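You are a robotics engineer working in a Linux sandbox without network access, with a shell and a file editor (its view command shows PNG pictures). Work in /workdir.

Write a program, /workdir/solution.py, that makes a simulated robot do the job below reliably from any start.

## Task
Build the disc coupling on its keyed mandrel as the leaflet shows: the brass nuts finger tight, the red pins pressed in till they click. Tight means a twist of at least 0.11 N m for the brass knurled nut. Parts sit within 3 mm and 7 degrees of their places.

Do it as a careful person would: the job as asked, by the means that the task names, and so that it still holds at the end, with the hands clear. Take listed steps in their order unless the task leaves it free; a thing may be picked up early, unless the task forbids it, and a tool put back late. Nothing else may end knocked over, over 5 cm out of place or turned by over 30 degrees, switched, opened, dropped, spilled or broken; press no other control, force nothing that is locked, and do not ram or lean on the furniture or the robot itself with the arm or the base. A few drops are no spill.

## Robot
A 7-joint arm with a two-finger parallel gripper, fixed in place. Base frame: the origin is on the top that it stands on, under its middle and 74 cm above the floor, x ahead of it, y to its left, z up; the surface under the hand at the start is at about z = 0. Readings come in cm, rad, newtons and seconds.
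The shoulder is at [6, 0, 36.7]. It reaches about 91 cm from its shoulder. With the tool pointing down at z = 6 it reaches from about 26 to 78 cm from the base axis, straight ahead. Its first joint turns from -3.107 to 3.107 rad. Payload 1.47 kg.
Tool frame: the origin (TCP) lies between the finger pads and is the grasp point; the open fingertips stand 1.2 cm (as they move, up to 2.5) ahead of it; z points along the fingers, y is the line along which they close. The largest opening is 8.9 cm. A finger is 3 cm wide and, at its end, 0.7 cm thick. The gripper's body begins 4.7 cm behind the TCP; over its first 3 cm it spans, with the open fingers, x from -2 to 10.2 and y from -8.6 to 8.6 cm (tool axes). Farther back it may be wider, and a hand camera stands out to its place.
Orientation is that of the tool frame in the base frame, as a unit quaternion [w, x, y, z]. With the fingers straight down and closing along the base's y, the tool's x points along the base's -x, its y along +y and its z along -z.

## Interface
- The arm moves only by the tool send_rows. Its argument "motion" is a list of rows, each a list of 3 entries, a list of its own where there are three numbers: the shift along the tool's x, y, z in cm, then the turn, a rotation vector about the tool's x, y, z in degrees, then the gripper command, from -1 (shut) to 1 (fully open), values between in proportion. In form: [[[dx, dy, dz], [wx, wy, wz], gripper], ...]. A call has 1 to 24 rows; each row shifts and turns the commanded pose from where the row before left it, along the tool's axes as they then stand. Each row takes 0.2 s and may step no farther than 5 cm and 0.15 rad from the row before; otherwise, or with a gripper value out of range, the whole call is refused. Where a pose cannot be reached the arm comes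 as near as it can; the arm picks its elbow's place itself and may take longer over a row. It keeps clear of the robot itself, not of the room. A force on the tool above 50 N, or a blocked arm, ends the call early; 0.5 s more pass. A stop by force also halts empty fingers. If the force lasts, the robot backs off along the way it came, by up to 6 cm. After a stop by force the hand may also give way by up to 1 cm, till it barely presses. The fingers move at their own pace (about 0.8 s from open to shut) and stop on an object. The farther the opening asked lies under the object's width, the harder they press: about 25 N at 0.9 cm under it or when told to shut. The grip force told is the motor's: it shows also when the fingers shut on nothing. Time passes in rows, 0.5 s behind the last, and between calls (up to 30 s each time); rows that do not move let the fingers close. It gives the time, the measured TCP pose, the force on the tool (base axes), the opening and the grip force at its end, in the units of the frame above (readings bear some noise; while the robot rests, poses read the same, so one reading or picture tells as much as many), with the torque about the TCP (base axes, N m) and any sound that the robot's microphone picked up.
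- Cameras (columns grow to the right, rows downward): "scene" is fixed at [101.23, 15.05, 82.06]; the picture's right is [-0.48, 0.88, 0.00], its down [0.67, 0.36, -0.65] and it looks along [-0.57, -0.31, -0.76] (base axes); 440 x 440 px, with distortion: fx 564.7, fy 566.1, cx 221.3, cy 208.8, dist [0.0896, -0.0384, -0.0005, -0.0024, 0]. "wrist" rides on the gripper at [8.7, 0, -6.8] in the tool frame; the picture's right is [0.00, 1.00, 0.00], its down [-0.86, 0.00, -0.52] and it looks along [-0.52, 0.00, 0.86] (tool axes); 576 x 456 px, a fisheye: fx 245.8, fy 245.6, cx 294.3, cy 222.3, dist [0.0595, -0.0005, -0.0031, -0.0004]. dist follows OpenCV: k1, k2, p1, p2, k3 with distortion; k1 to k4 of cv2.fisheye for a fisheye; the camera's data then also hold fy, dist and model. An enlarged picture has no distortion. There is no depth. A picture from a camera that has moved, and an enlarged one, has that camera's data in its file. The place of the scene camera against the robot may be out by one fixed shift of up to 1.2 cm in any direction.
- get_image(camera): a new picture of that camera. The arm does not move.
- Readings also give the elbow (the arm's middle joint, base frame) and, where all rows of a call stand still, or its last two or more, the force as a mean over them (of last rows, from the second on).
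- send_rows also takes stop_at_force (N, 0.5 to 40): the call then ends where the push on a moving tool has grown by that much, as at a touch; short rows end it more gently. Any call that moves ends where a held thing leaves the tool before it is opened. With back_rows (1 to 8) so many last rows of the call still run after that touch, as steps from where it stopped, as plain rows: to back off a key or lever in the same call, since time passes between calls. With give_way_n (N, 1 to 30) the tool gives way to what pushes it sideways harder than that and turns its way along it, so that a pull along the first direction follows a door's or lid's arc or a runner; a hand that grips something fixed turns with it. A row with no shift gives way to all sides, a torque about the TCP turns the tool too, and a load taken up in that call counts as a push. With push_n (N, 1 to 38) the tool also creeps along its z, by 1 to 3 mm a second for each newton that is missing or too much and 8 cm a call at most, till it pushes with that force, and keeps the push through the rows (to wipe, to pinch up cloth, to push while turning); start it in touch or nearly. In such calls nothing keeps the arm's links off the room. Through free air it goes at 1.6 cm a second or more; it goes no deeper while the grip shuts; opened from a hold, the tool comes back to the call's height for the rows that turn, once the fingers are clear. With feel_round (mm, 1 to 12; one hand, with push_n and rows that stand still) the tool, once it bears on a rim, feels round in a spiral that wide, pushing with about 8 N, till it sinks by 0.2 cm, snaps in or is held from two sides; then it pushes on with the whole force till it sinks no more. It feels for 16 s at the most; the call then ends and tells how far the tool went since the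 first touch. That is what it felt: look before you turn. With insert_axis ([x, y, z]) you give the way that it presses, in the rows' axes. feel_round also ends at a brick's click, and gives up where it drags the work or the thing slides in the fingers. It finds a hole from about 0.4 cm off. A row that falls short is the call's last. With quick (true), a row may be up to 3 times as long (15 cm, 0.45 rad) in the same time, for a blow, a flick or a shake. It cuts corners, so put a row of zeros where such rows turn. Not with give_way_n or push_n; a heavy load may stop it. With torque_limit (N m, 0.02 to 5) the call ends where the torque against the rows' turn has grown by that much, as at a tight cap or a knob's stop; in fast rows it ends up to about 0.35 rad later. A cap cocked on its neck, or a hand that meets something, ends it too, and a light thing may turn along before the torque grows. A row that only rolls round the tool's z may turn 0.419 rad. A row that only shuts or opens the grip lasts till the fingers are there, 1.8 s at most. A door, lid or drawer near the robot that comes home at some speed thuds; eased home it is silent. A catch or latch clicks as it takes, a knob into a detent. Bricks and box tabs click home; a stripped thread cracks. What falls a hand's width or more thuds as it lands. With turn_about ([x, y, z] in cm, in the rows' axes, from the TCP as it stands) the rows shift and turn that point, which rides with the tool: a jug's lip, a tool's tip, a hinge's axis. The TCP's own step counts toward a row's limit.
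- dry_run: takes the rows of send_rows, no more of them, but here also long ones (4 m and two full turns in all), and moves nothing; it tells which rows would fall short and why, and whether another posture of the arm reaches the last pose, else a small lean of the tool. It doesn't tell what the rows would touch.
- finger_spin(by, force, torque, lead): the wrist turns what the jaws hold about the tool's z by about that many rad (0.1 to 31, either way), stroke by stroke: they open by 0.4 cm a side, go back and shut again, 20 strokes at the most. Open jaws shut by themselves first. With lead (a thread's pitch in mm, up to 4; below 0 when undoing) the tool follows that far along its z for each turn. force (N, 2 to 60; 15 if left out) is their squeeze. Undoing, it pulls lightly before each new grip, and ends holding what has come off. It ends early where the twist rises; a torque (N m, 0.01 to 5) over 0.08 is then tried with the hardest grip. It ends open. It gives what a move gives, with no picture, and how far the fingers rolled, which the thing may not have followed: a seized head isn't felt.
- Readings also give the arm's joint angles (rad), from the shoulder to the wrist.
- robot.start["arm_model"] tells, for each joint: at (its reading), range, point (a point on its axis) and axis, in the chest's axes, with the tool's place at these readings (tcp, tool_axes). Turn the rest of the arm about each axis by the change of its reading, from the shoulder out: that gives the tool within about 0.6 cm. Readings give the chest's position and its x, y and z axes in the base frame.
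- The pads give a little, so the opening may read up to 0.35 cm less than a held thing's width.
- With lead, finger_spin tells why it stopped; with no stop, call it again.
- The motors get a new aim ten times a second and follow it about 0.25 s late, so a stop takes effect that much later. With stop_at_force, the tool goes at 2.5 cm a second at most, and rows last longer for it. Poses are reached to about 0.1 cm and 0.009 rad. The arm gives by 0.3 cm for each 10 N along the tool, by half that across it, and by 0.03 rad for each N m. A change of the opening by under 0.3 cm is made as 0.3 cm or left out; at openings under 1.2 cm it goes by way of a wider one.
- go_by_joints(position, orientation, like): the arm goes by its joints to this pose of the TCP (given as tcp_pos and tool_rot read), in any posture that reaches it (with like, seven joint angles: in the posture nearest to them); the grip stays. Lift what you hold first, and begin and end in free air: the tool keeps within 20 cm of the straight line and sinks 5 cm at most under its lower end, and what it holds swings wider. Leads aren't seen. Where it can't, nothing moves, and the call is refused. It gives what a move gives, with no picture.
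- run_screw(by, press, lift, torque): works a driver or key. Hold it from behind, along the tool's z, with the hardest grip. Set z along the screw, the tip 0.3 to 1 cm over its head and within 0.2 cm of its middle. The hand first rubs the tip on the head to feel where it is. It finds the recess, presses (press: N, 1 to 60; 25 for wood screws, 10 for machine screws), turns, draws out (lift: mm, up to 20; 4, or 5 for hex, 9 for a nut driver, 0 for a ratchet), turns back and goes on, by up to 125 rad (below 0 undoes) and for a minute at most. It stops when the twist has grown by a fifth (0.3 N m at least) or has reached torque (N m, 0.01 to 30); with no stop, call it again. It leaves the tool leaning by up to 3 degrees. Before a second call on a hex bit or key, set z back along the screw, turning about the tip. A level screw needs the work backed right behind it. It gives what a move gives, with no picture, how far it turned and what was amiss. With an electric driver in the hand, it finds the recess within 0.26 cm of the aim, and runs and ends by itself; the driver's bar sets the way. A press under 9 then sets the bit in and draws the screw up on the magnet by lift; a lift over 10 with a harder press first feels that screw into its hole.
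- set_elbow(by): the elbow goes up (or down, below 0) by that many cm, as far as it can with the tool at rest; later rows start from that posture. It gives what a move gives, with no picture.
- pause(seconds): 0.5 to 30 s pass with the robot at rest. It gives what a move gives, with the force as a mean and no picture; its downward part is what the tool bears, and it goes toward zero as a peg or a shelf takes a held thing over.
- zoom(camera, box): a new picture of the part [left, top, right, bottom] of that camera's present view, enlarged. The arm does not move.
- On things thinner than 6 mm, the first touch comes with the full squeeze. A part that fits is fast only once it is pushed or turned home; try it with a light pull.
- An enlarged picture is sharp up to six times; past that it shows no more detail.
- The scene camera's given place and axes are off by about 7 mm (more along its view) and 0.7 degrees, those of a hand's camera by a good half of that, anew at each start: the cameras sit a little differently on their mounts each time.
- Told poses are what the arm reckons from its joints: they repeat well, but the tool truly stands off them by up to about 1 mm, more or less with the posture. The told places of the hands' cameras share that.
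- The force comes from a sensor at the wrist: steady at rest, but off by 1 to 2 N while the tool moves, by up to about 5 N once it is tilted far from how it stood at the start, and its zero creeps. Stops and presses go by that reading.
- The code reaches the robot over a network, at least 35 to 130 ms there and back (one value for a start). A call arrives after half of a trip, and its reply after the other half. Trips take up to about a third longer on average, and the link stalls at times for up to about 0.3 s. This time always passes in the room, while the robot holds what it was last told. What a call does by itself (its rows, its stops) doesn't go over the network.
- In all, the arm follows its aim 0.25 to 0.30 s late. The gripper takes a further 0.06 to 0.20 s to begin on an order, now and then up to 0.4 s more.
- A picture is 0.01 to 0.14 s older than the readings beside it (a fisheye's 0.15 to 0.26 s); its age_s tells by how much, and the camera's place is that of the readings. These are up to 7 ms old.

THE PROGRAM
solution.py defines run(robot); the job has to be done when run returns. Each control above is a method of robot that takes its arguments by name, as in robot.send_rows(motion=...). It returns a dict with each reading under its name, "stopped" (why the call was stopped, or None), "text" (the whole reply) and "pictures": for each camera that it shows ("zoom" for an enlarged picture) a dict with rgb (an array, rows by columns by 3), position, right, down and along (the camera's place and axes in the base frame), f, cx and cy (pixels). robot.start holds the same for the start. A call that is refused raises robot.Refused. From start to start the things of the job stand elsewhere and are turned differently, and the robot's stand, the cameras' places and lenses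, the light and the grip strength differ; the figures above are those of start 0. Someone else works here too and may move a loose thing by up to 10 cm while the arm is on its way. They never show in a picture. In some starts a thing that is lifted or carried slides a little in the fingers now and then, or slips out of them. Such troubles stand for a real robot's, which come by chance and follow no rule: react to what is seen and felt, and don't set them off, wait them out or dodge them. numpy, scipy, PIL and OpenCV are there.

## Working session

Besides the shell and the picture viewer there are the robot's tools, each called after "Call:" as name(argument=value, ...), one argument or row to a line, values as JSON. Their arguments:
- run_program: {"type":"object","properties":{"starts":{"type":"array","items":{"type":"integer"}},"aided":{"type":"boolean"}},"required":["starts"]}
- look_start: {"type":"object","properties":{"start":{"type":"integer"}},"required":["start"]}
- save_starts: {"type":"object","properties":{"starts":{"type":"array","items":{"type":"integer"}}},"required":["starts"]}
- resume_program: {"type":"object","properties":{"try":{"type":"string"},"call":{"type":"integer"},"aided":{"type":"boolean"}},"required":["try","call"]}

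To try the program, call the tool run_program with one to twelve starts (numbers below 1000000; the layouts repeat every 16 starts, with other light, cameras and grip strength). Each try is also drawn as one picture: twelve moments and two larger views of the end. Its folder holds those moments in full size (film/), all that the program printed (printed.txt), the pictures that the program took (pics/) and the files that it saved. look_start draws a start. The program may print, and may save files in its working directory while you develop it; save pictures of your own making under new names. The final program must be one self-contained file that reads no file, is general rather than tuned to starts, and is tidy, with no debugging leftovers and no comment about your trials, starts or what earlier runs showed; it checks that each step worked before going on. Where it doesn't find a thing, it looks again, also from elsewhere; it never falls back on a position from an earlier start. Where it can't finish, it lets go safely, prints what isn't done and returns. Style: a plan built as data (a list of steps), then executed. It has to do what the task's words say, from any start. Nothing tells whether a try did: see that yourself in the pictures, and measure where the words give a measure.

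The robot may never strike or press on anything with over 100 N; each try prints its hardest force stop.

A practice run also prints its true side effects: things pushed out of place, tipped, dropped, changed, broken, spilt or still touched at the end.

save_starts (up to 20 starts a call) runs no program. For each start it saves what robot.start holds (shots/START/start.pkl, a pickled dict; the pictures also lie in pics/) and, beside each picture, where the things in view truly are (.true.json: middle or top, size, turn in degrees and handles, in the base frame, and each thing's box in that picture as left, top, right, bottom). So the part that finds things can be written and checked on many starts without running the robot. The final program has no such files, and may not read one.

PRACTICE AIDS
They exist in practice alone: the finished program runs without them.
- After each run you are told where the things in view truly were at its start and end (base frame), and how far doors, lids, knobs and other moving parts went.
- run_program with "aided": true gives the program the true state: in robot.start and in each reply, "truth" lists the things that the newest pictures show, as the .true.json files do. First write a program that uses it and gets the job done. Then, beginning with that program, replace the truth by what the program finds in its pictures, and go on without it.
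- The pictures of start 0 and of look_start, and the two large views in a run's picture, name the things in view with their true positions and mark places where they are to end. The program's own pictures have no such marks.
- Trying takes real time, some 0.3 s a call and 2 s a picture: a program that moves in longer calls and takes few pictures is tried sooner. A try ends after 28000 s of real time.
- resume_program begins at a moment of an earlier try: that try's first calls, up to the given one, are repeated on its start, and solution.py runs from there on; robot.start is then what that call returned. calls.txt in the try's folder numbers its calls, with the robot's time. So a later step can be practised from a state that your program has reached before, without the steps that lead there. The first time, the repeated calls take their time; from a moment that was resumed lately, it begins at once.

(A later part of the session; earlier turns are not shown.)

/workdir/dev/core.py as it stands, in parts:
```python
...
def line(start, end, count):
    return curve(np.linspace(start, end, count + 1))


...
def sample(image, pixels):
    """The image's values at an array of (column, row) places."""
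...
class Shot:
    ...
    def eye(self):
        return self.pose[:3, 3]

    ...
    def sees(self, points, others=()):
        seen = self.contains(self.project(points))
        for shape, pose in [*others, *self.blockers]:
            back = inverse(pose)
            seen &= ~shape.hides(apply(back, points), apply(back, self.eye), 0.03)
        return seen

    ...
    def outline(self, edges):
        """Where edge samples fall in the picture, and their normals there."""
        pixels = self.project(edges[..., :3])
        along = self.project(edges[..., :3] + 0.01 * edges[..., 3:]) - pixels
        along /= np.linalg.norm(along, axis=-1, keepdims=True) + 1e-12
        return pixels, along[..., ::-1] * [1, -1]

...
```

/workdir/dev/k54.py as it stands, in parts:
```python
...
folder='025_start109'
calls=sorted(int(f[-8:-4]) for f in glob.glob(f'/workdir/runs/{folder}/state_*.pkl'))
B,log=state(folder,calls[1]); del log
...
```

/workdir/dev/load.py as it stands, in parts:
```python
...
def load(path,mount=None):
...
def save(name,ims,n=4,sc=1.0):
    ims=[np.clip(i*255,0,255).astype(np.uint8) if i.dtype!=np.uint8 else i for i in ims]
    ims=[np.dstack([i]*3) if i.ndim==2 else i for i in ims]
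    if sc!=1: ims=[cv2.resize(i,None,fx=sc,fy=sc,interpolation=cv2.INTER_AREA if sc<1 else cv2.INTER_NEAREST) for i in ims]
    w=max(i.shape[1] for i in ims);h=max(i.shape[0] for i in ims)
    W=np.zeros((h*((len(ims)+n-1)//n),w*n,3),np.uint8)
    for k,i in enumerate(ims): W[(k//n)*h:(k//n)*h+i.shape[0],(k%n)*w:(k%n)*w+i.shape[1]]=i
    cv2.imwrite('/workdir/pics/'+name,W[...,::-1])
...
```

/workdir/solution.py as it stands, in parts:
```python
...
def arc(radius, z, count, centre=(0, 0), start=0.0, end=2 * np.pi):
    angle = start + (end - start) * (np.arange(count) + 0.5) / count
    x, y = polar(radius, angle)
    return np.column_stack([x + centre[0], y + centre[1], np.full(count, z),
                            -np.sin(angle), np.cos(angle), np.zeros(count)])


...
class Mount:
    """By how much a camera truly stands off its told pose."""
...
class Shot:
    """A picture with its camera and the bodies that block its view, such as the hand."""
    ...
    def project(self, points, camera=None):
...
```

View /workdir/pics/a1.png

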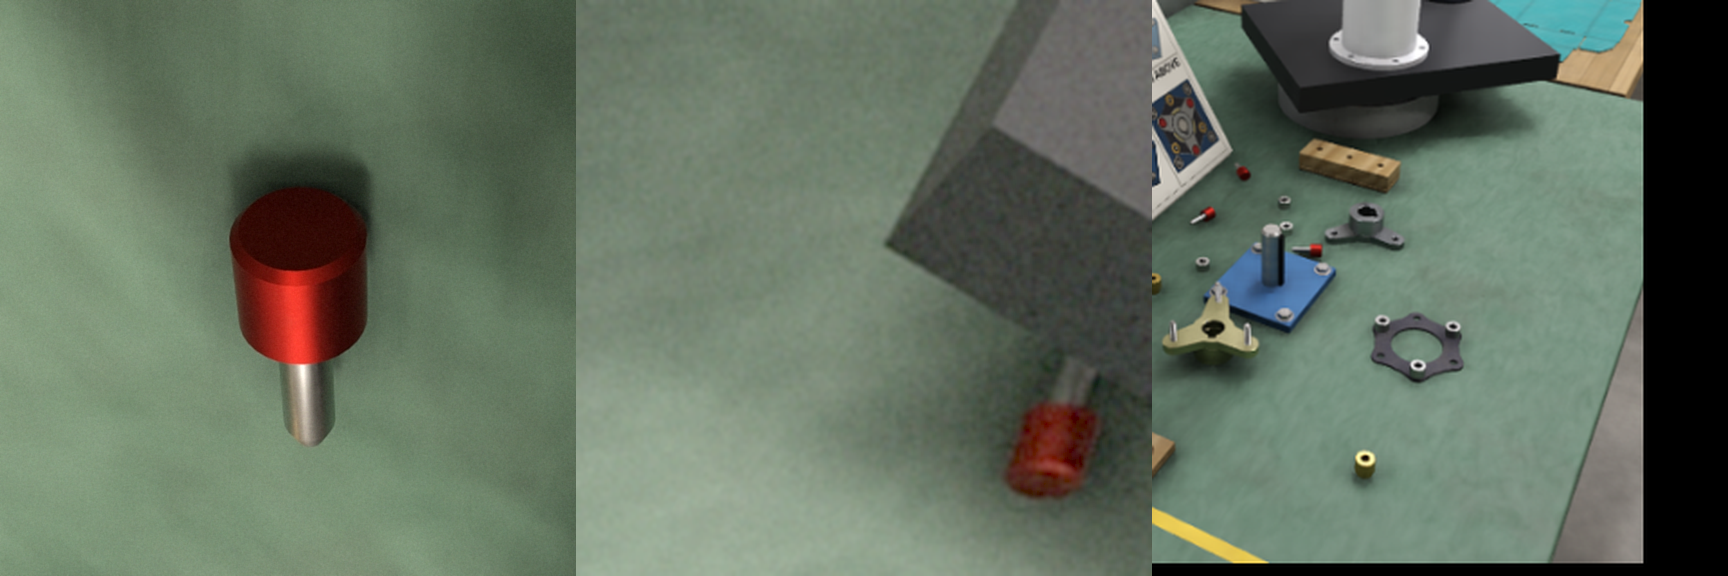

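```bash
cd /workdir; for f in runs/0[12]*/trace.txt runs/030*/trace.txt; do grep -H -B3 -E "SETBACK.*(left the tool|slipped)" $f | grep -E "fetch|lifted|relocate|SETBACK|held|stack|poised|entered" | cut -c6-110 | tail -8; done 2>/dev/null | head -90; grep -c . runs/03[12]*/printed.txt; cat dev/load.py dev/ed.py
```

```text
015_start11/trace.txt-62 lifted [0.00 0.10 -3.60] 7.00
015_start11/trace.txt-65 STOPPED go_by_joints the held thing left the tool; the commanded pose is now the
015_start11/trace.txt:65 SETBACK the arm was stopped on its way: the held thing left the tool; the comman
015_start11/trace.txt-564 lifted [1.10 -0.80 -0.90] 1.40
015_start11/trace.txt-565 STOPPED send_rows stopped in row 6: the held thing left the tool; the commanded
015_start11/trace.txt:566 SETBACK the red pin has slipped out of the fingers
019_start1/trace.txt-57 lifted [-0.50 0.80 -3.40] 7.01
019_start1/trace.txt:64 SETBACK the studded hub has slipped out of the fingers
019_start2/trace.txt-81 lifted [0.10 0.00 -3.70] 7.01
019_start2/trace.txt:88 SETBACK the studded hub has slipped out of the fingers
019_start2/trace.txt-134 lifted [0.40 -0.10 -3.50] 7.01
019_start2/trace.txt-137 STOPPED go_by_joints the held thing left the tool; the commanded pose is now the
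019_start2/trace.txt:137 SETBACK the arm was stopped on its way: the held thing left the tool; the comman
019_start3/trace.txt-83 lifted [0.00 0.20 -3.40] 6.98
019_start3/trace.txt:90 SETBACK the studded hub has slipped out of the fingers
019_start5/trace.txt-58 lifted [0.20 -0.30 -3.30] 7.00
019_start5/trace.txt:65 SETBACK the studded hub has slipped out of the fingers
020_start1/trace.txt-57 lifted [0.10 0.30 -3.20] 7.01
020_start1/trace.txt:64 SETBACK the studded hub has slipped out of the fingers
020_start1/trace.txt-170 lifted [-0.30 0.40 0.00] 1.41
020_start1/trace.txt:177 SETBACK the spacer bush has slipped out of the fingers
020_start3/trace.txt-203 STOPPED send_rows stopped in row 6: the held thing left the tool; the commanded 
020_start3/trace.txt:204 SETBACK the studded hub has slipped out of the fingers
020_start3/trace.txt-284 lifted [-0.60 0.00 -0.30] 1.37
020_start3/trace.txt:291 SETBACK the spacer bush has slipped out of the fingers
020_start3/trace.txt-470 lifted [-0.10 0.40 -0.40] 1.40
020_start3/trace.txt:477 SETBACK the flex ring has slipped out of the fingers
020_start3/trace.txt-552 lifted [0.00 0.50 -0.60] 1.58
020_start3/trace.txt:559 SETBACK the brass nut has slipped out of the fingers
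020_start5/trace.txt-276 lifted [0.30 0.30 -1.20] 1.40
020_start5/trace.txt:283 SETBACK the flex ring has slipped out of the fingers
020_start5/trace.txt-355 lifted [0.80 -0.20 -0.50] 1.60
020_start5/trace.txt:362 SETBACK the brass nut has slipped out of the fingers
020_start5/trace.txt-678 lifted [0.90 -0.60 -2.40] 3.79
020_start5/trace.txt:685 SETBACK the drilled hub has slipped out of the fingers
020_start5/trace.txt-761 lifted [1.20 -1.00 0.50] 1.40
020_start5/trace.txt:768 SETBACK the red pin has slipped out of the fingers
020_start7/trace.txt-267 lifted [0.10 0.40 -0.90] 1.40
020_start7/trace.txt:274 SETBACK the flex ring has slipped out of the fingers
020_start7/trace.txt-344 lifted [0.40 -0.30 -0.40] 1.55
020_start7/trace.txt:351 SETBACK the brass nut has slipped out of the fingers
020_start7/trace.txt-654 lifted [-0.40 0.20 -3.00] 3.79
020_start7/trace.txt:661 SETBACK the drilled hub has slipped out of the fingers
020_start7/trace.txt-735 lifted [-0.50 0.10 -0.30] 1.36
020_start7/trace.txt:742 SETBACK the red pin has slipped out of the fingers
021_start10/trace.txt-273 lifted [-0.10 -0.10 -0.50] 1.40
021_start10/trace.txt:279 SETBACK the spacer bush has slipped out of the fingers
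021_start10/trace.txt-344 lifted [0.50 -0.30 -0.50] 1.40
021_start10/trace.txt:350 SETBACK the flex ring has slipped out of the fingers
021_start10/trace.txt-417 lifted [0.10 -0.60 -0.30] 1.56
021_start10/trace.txt:423 SETBACK the brass nut has slipped out of the fingers
021_start10/trace.txt-508 lifted [0.20 -0.40 0.10] 1.60
021_start10/trace.txt:514 SETBACK the brass nut has slipped out of the fingers
021_start12/trace.txt-812 lifted [-1.20 1.00 -3.90] 3.76
021_start12/trace.txt:818 SETBACK the drilled hub has slipped out of the fingers
021_start12/trace.txt-887 lifted [-1.20 0.70 -0.70] 1.40
021_start12/trace.txt:893 SETBACK the red pin has slipped out of the fingers
021_start12/trace.txt-973 lifted [-1.10 0.70 -0.80] 1.40
021_start12/trace.txt:979 SETBACK the red pin has slipped out of the fingers
021_start12/trace.txt-1085 lifted [-0.90 0.50 -1.10] 1.36
021_start12/trace.txt:1091 SETBACK the red pin has slipped out of the fingers
021_start13/trace.txt-74 lifted [0.10 0.40 -3.30] 7.01
021_start13/trace.txt:80 SETBACK the studded hub has slipped out of the fingers
021_start13/trace.txt-151 lifted [-0.10 0.30 -0.30] 1.41
021_start13/trace.txt:157 SETBACK the spacer bush has slipped out of the fingers
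021_start13/trace.txt-235 lifted [0.00 0.20 -0.10] 1.41
021_start13/trace.txt:241 SETBACK the spacer bush has slipped out of the fingers
021_start13/trace.txt-617 lifted [0.20 0.30 -0.30] 0.99
021_start13/trace.txt:623 SETBACK the spacer bush has slipped out of the fingers
021_start8/trace.txt-78 lifted [-0.30 0.20 -3.20] 7.01
021_start8/trace.txt:84 SETBACK the studded hub has slipped out of the fingers
021_start8/trace.txt-191 lifted [0.30 0.30 -0.50] 1.40
021_start8/trace.txt:197 SETBACK the spacer bush has slipped out of the fingers
021_start8/trace.txt-263 lifted [0.00 0.10 -0.20] 1.36
021_start8/trace.txt:269 SETBACK the spacer bush has slipped out of the fingers
021_start8/trace.txt-340 lifted [-0.10 0.20 -0.50] 0.99
021_start8/trace.txt:346 SETBACK the spacer bush has slipped out of the fingers
022_start10/trace.txt-905 lifted [-0.80 -0.10 -3.30] 3.80
022_start10/trace.txt:911 SETBACK the drilled hub has slipped out of the fingers
022_start10/trace.txt-981 lifted [-0.50 -0.10 -0.60] 1.36
022_start10/trace.txt:987 SETBACK the red pin has slipped out of the fingers
022_start10/trace.txt-1066 lifted [-0.60 0.20 -0.60] 1.40
022_start10/trace.txt:1072 SETBACK the red pin has slipped out of the fingers
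022_start10/trace.txt-1160 lifted [-0.50 0.30 -0.70] 3.20
022_start10/trace.txt:1166 SETBACK the red pin has slipped out of the fingers
022_start13/trace.txt-413 lifted [-0.10 0.00 -0.40] 1.41
022_start13/trace.txt:419 SETBACK the spacer bush has slipped out of the fingers
022_start13/trace.txt-486 lifted [-0.20 0.20 -0.30] 1.41
022_start13/trace.txt:492 SETBACK the flex ring has slipped out of the fingers
022_start13/trace.txt-561 lifted [0.60 0.20 -0.20] 1.60
runs/031_start2000/printed.txt:0
runs/031_start2001/printed.txt:0
runs/031_start2002/printed.txt:1
runs/031_start2003/printed.txt:1
runs/031_start2004/printed.txt:1
runs/031_start2005/printed.txt:3
runs/031_start2006/printed.txt:2
runs/031_start2007/printed.txt:1
runs/032_start2008/printed.txt:11
runs/032_start2009/printed.txt:1
runs/032_start2010/printed.txt:0
runs/032_start2011/printed.txt:0
runs/032_start2012/printed.txt:0
runs/032_start2013/printed.txt:10
runs/032_start2014/printed.txt:2
runs/032_start2015/printed.txt:0
import glob, pickle, subprocess, os
import numpy as np
src=''.join(open(f).read() for f in sorted(glob.glob('/workdir/src/[a-z]_*.py')))
open('/workdir/dev/core.py','w').write(src)
from core import *
import core
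def pose_of(r):
    w,x,y,z=r['tool_rot']; return frame(r['tcp_pos'],Rotation.from_quat([x,y,z,w]).as_matrix())
def load(path,mount=None):
    log=pickle.load(open(path+'/log.pkl','rb'))
    mount=mount or Mount(); shots=[]; truth={}
    for i,(name,args,r) in enumerate(log):
        if 'tcp_pos' in r: pose,op=pose_of(r),r['opening']
        if name in('get_image','zoom'):
            pic=list(r['pictures'].values())[0]
            s=Shot(pic,mount,Body(hand_shape(op),pose)); s.kind=name; s.index=i; s.truth=r.get('truth'); shots.append(s)
        t=r.get('truth') or []
        if isinstance(t,dict): t=t.get('things',[])
        for th in t: truth[(th['name'],tuple(np.round(th['centre'],0)))]=th
    return log,shots,list(truth.values()),mount
def survey_dir(s): return glob.glob(f'/workdir/runs/00[789]_start{s}')[0]
def save(name,ims,n=4,sc=1.0):
    ims=[np.clip(i*255,0,255).astype(np.uint8) if i.dtype!=np.uint8 else i for i in ims]
    ims=[np.dstack([i]*3) if i.ndim==2 else i for i in ims]
    if sc!=1: ims=[cv2.resize(i,None,fx=sc,fy=sc,interpolation=cv2.INTER_AREA if sc<1 else cv2.INTER_NEAREST) for i in ims]
    w=max(i.shape[1] for i in ims);h=max(i.shape[0] for i in ims)
    W=np.zeros((h*((len(ims)+n-1)//n),w*n,3),np.uint8)
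    for k,i in enumerate(ims): W[(k//n)*h:(k//n)*h+i.shape[0],(k%n)*w:(k%n)*w+i.shape[1]]=i
    cv2.imwrite('/workdir/pics/'+name,W[...,::-1])
def overlay(shot,bodies,others=(),im=None):
    im=shot.rgb.astype(np.uint8).copy() if im is None else im
    for k,b in enumerate(bodies):
        e=shot.visible_edges(b,others)
        for p in shot.project(apply(b.pose,e[:,:3])):
            cv2.circle(im,(int(p[0]*16),int(p[1]*16)),14,[(255,0,255),(0,255,255),(255,128,0)][k%3],-1,cv2.LINE_AA,4)
    return im
def sub(path, old, new):
    path='/workdir/src/'+path if '/' not in path else path
    s=open(path).read(); assert s.count(old)==1,(path,old,s.count(old)); open(path,'w').write(s.replace(old,new))
```

Call:
save_starts(
  starts=[2008,2013],
)

```text
shots/2008: start.pkl, pics/000_scene.true.json, pics/000_wrist.true.json
shots/2013: start.pkl, pics/000_scene.true.json, pics/000_wrist.true.json
```

```bash
cd /workdir; cp -r src src_v5_final_backup 2>/dev/null; rm -rf src_v5_final_backup; diff -r src src_v5 && echo same; cp solution.py dev/final_v5.py; cat > dev/n1.py <<'E'
from load import *
import json
from PIL import Image
def shot_of(path,mount=None):
    d=json.load(open(path+'.json')); d['rgb']=np.array(Image.open(path+'.png').convert('RGB'))
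    return Shot(d,mount or Mount())
if __name__=='__main__':
  ims=[]
  for p,box in (('runs/032_start2013/pics/000_scene',(170,60,390,220)),('runs/032_start2008/pics/502_zoom',(416,0,576,160)),('runs/032_start2008/pics/545_wrist',None),('runs/032_start2008/pics/533_wrist',None)):
    s=shot_of('/workdir/'+p)
    if box is None:
        c=s.project(np.array([8,0,5.])); box=(int(c[0])-70,max(int(c[1])-60,0),int(c[0])+70,max(int(c[1])-60,0)+120)
    k=640/(box[2]-box[0])
    im=(255*(s.rgb[box[1]:box[3],box[0]:box[2]]/255.)**0.55).astype(np.uint8); im=cv2.resize(im,None,fx=k,fy=k,interpolation=cv2.INTER_CUBIC)
    def dots(P,c):
        for q in (s.project(P)+0.5-box[:2])*k: cv2.circle(im,(int(q[0]),int(q[1])),1,c,-1)
    cs=[(13.6,-13),(13.6,22),(-16,22),(-16,-13)]
    for z,c in ((10,(255,0,255)),(6,(0,255,255))):
        for i in range(4): dots(np.linspace((*cs[i-1],z),(*cs[i],z),30),c)
    dots(arc(10,0,60)[:,:3],(255,255,0))
    ims.append(im)
  save('a1.png',ims,2)
E
cd dev && python n1.py
```

```text
same
```

View /workdir/pics/a1.png

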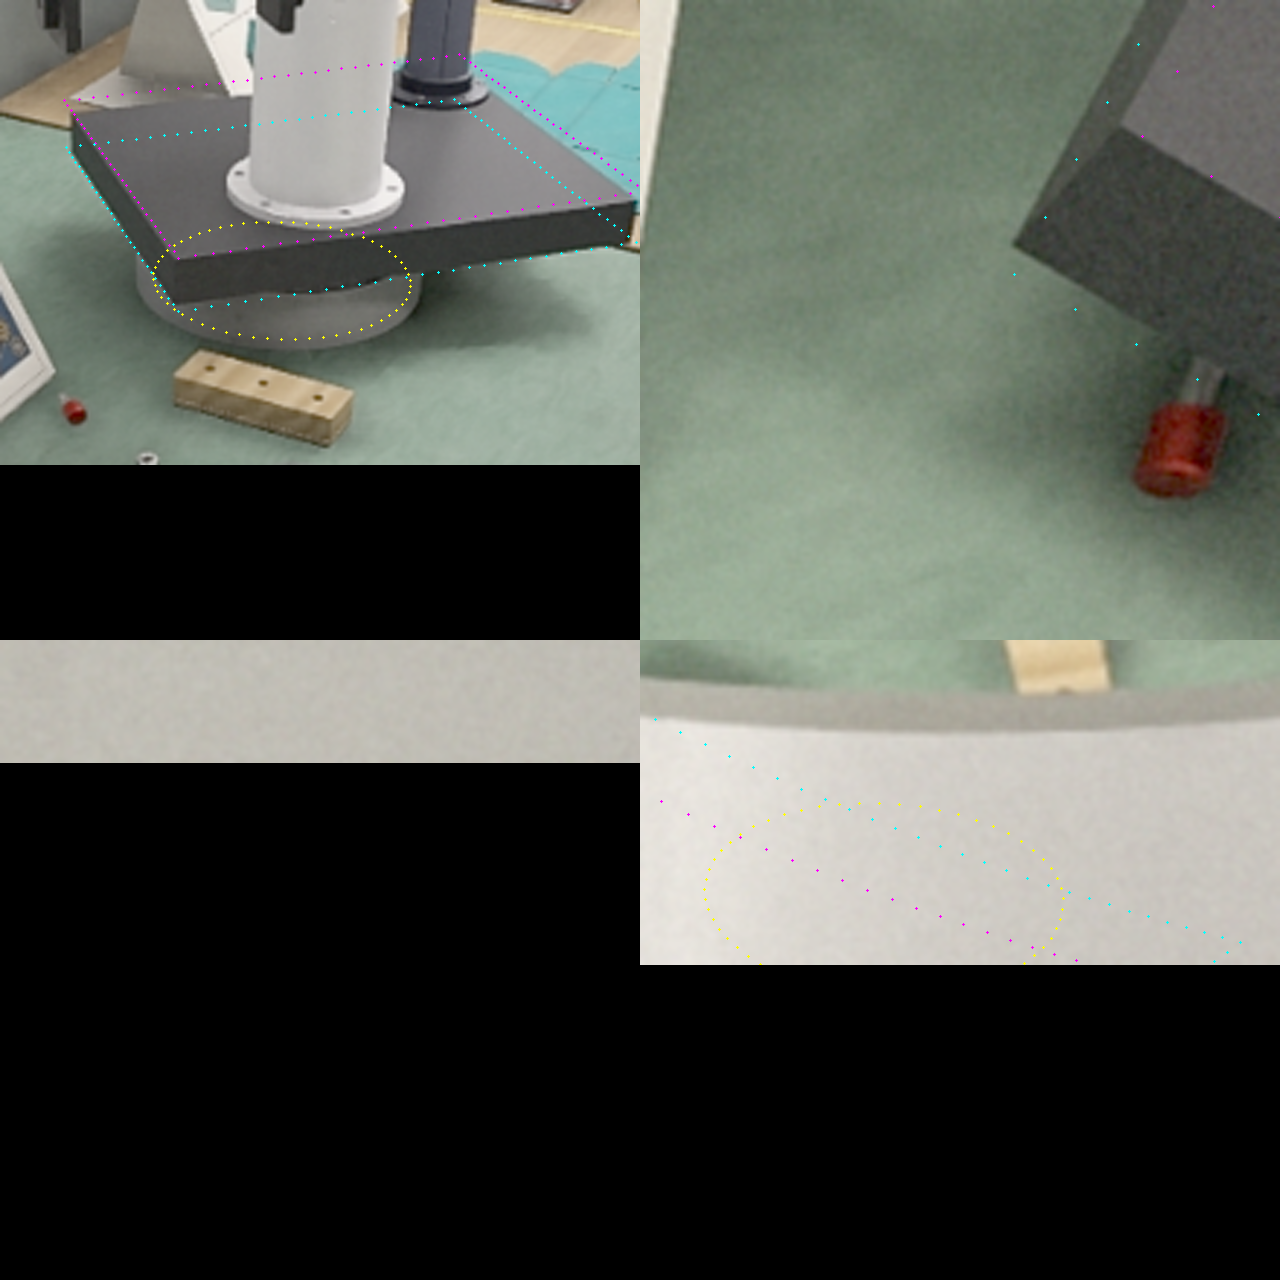

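```bash
cd /workdir/dev; cat > n2.py <<'E'
from load import *
from scipy.optimize import minimize
import sys
res=[]
for folder in sorted(glob.glob('/workdir/runs/030_start*')):
    st=pickle.load(open(sorted(glob.glob(folder+'/state_*.pkl'))[2],'rb'))
    log,shots,_,mount=load(folder); mount.error=st['mount']; del log
    shots=[s for s in shots if s.index<50 and s.kind=='zoom']
    def edges(x1,y0,zb,zt):
        return {'fb':line((x1,y0,zb),(x1,y0+20,zb),60),'ft':line((x1,y0,zt),(x1,y0+20,zt),60),'sb':line((x1,y0,zb),(x1-20,y0,zb),60),'st':line((x1,y0,zt),(x1-20,y0,zt),60)}
    for s in shots:
        out={}
        for nm in ('fb','sb'):
            if nm=='fb' and s.eye[0]<20 or nm=='sb' and s.eye[1]>-20: continue
            best=[]
            for d in np.arange(-1.5,1.51,0.05):
                e=edges(13+d*(nm=='fb'),-13+d*(nm=='sb'),6,10)[nm]; e=e[s.sees(e[:,:3])]
                if len(e)<12: continue
                p,n=s.outline(e); g=np.linalg.norm(sample(s.features,p+n)-sample(s.features,p-n),axis=1); best.append((np.median(g),d))
            if best: out[nm]=np.round(max(best),2).tolist()
        if out: print(folder[-3:],s.index,s.eye.round(0),out)
E
python n2.py
```

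```text
101 12 [ 29. -15.  42.] {'fb': [0.09, -1.35]}
101 17 [36. 11. 42.] {'fb': [0.02, 1.25]}
103 16 [ 17. -26.  41.] {'sb': [0.07, 0.25]}
103 21 [34.  0. 41.] {'fb': [0.09, 0.25]}
106 23 [ 33. -17.  42.] {'fb': [0.07, 0.35]}
106 27 [34. -1. 42.] {'fb': [0.11, 0.3]}
109 11 [ 14. -27.  41.] {'sb': [0.1, 0.4]}
109 16 [34.  5. 41.] {'fb': [0.14, 0.25]}
111 12 [  8. -28.  42.] {'sb': [0.13, 0.6]}
```

```bash
cd /workdir; for d in runs/031_start200[4-7] runs/032_start2009 runs/032_start2014; do echo == $d; cat $d/printed.txt | cut -c1-100; python - $d <<'E'
import sys
L=[l.split() for l in open(sys.argv[1]+'/calls.txt')]
last=60
for i,l in enumerate(L):
    if l[3]=='get_image':
        if i-last>25:
            j=max(k for k in range(i) if L[k][3]=='dry_run')
            print(' '.join(f"{float(x[1])-float(L[j][1]):.0f}{x[3][:4]}" for x in L[j:i+1][:32]))
        last=i
E
done
```

```text
== runs/031_start2004
fit spacer bush 3: the spacer bush has slipped out of the fingers
0dry_ 3send 4send 5send 7send 8send 9paus 11send 13go_b 14paus 16send 16get_
== runs/031_start2005
insert red pin 2: the red pin has slipped out of the fingers
insert red pin 3: the arm was stopped on its way: the held thing left the tool; the commanded pose i
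insert red pin 3: the fingers did not close on the red pin
0dry_ 4send 5send 6send 7send 9send 10paus 17go_b 19go_b 20paus 22send 23paus 25send 27go_b 28go_b 30paus 32send 32get_
0dry_ 3send 4send 6send 7send 9send 10paus 17go_b 18paus 20go_b 21go_b 22paus 24send 24get_
== runs/031_start2006
fit spacer bush 1: the fingers did not close on the spacer bush
fit spacer bush 2: the spacer bush has slipped out of the fingers
0dry_ 3send 4send 5send 6send 8send 10go_b 11paus 14send 14get_
0dry_ 3send 4send 5send 7send 8send 9paus 10send 12go_b 13paus 15send 15get_
== runs/031_start2007
insert red pin 2: the arm was stopped on its way: the held thing left the tool; the commanded pose i
0dry_ 3send 4send 5send 7send 8send 9paus 16go_b 17paus 19go_b 21go_b 22paus 24send 24get_
== runs/032_start2009
fit the studded hub: the studded hub sits askew in the fingers
== runs/032_start2014
make room round the mandrel: the fingers did not close on the red pin
fit spacer bush 1: the fingers did not close on the spacer bush
0dry_ 3send 4send 5send 7send 9send 10go_b 12go_b 13paus 14send 14get_
0dry_ 3send 4send 5send 6send 9send 10go_b 12go_b 13paus 15send 15get_
```

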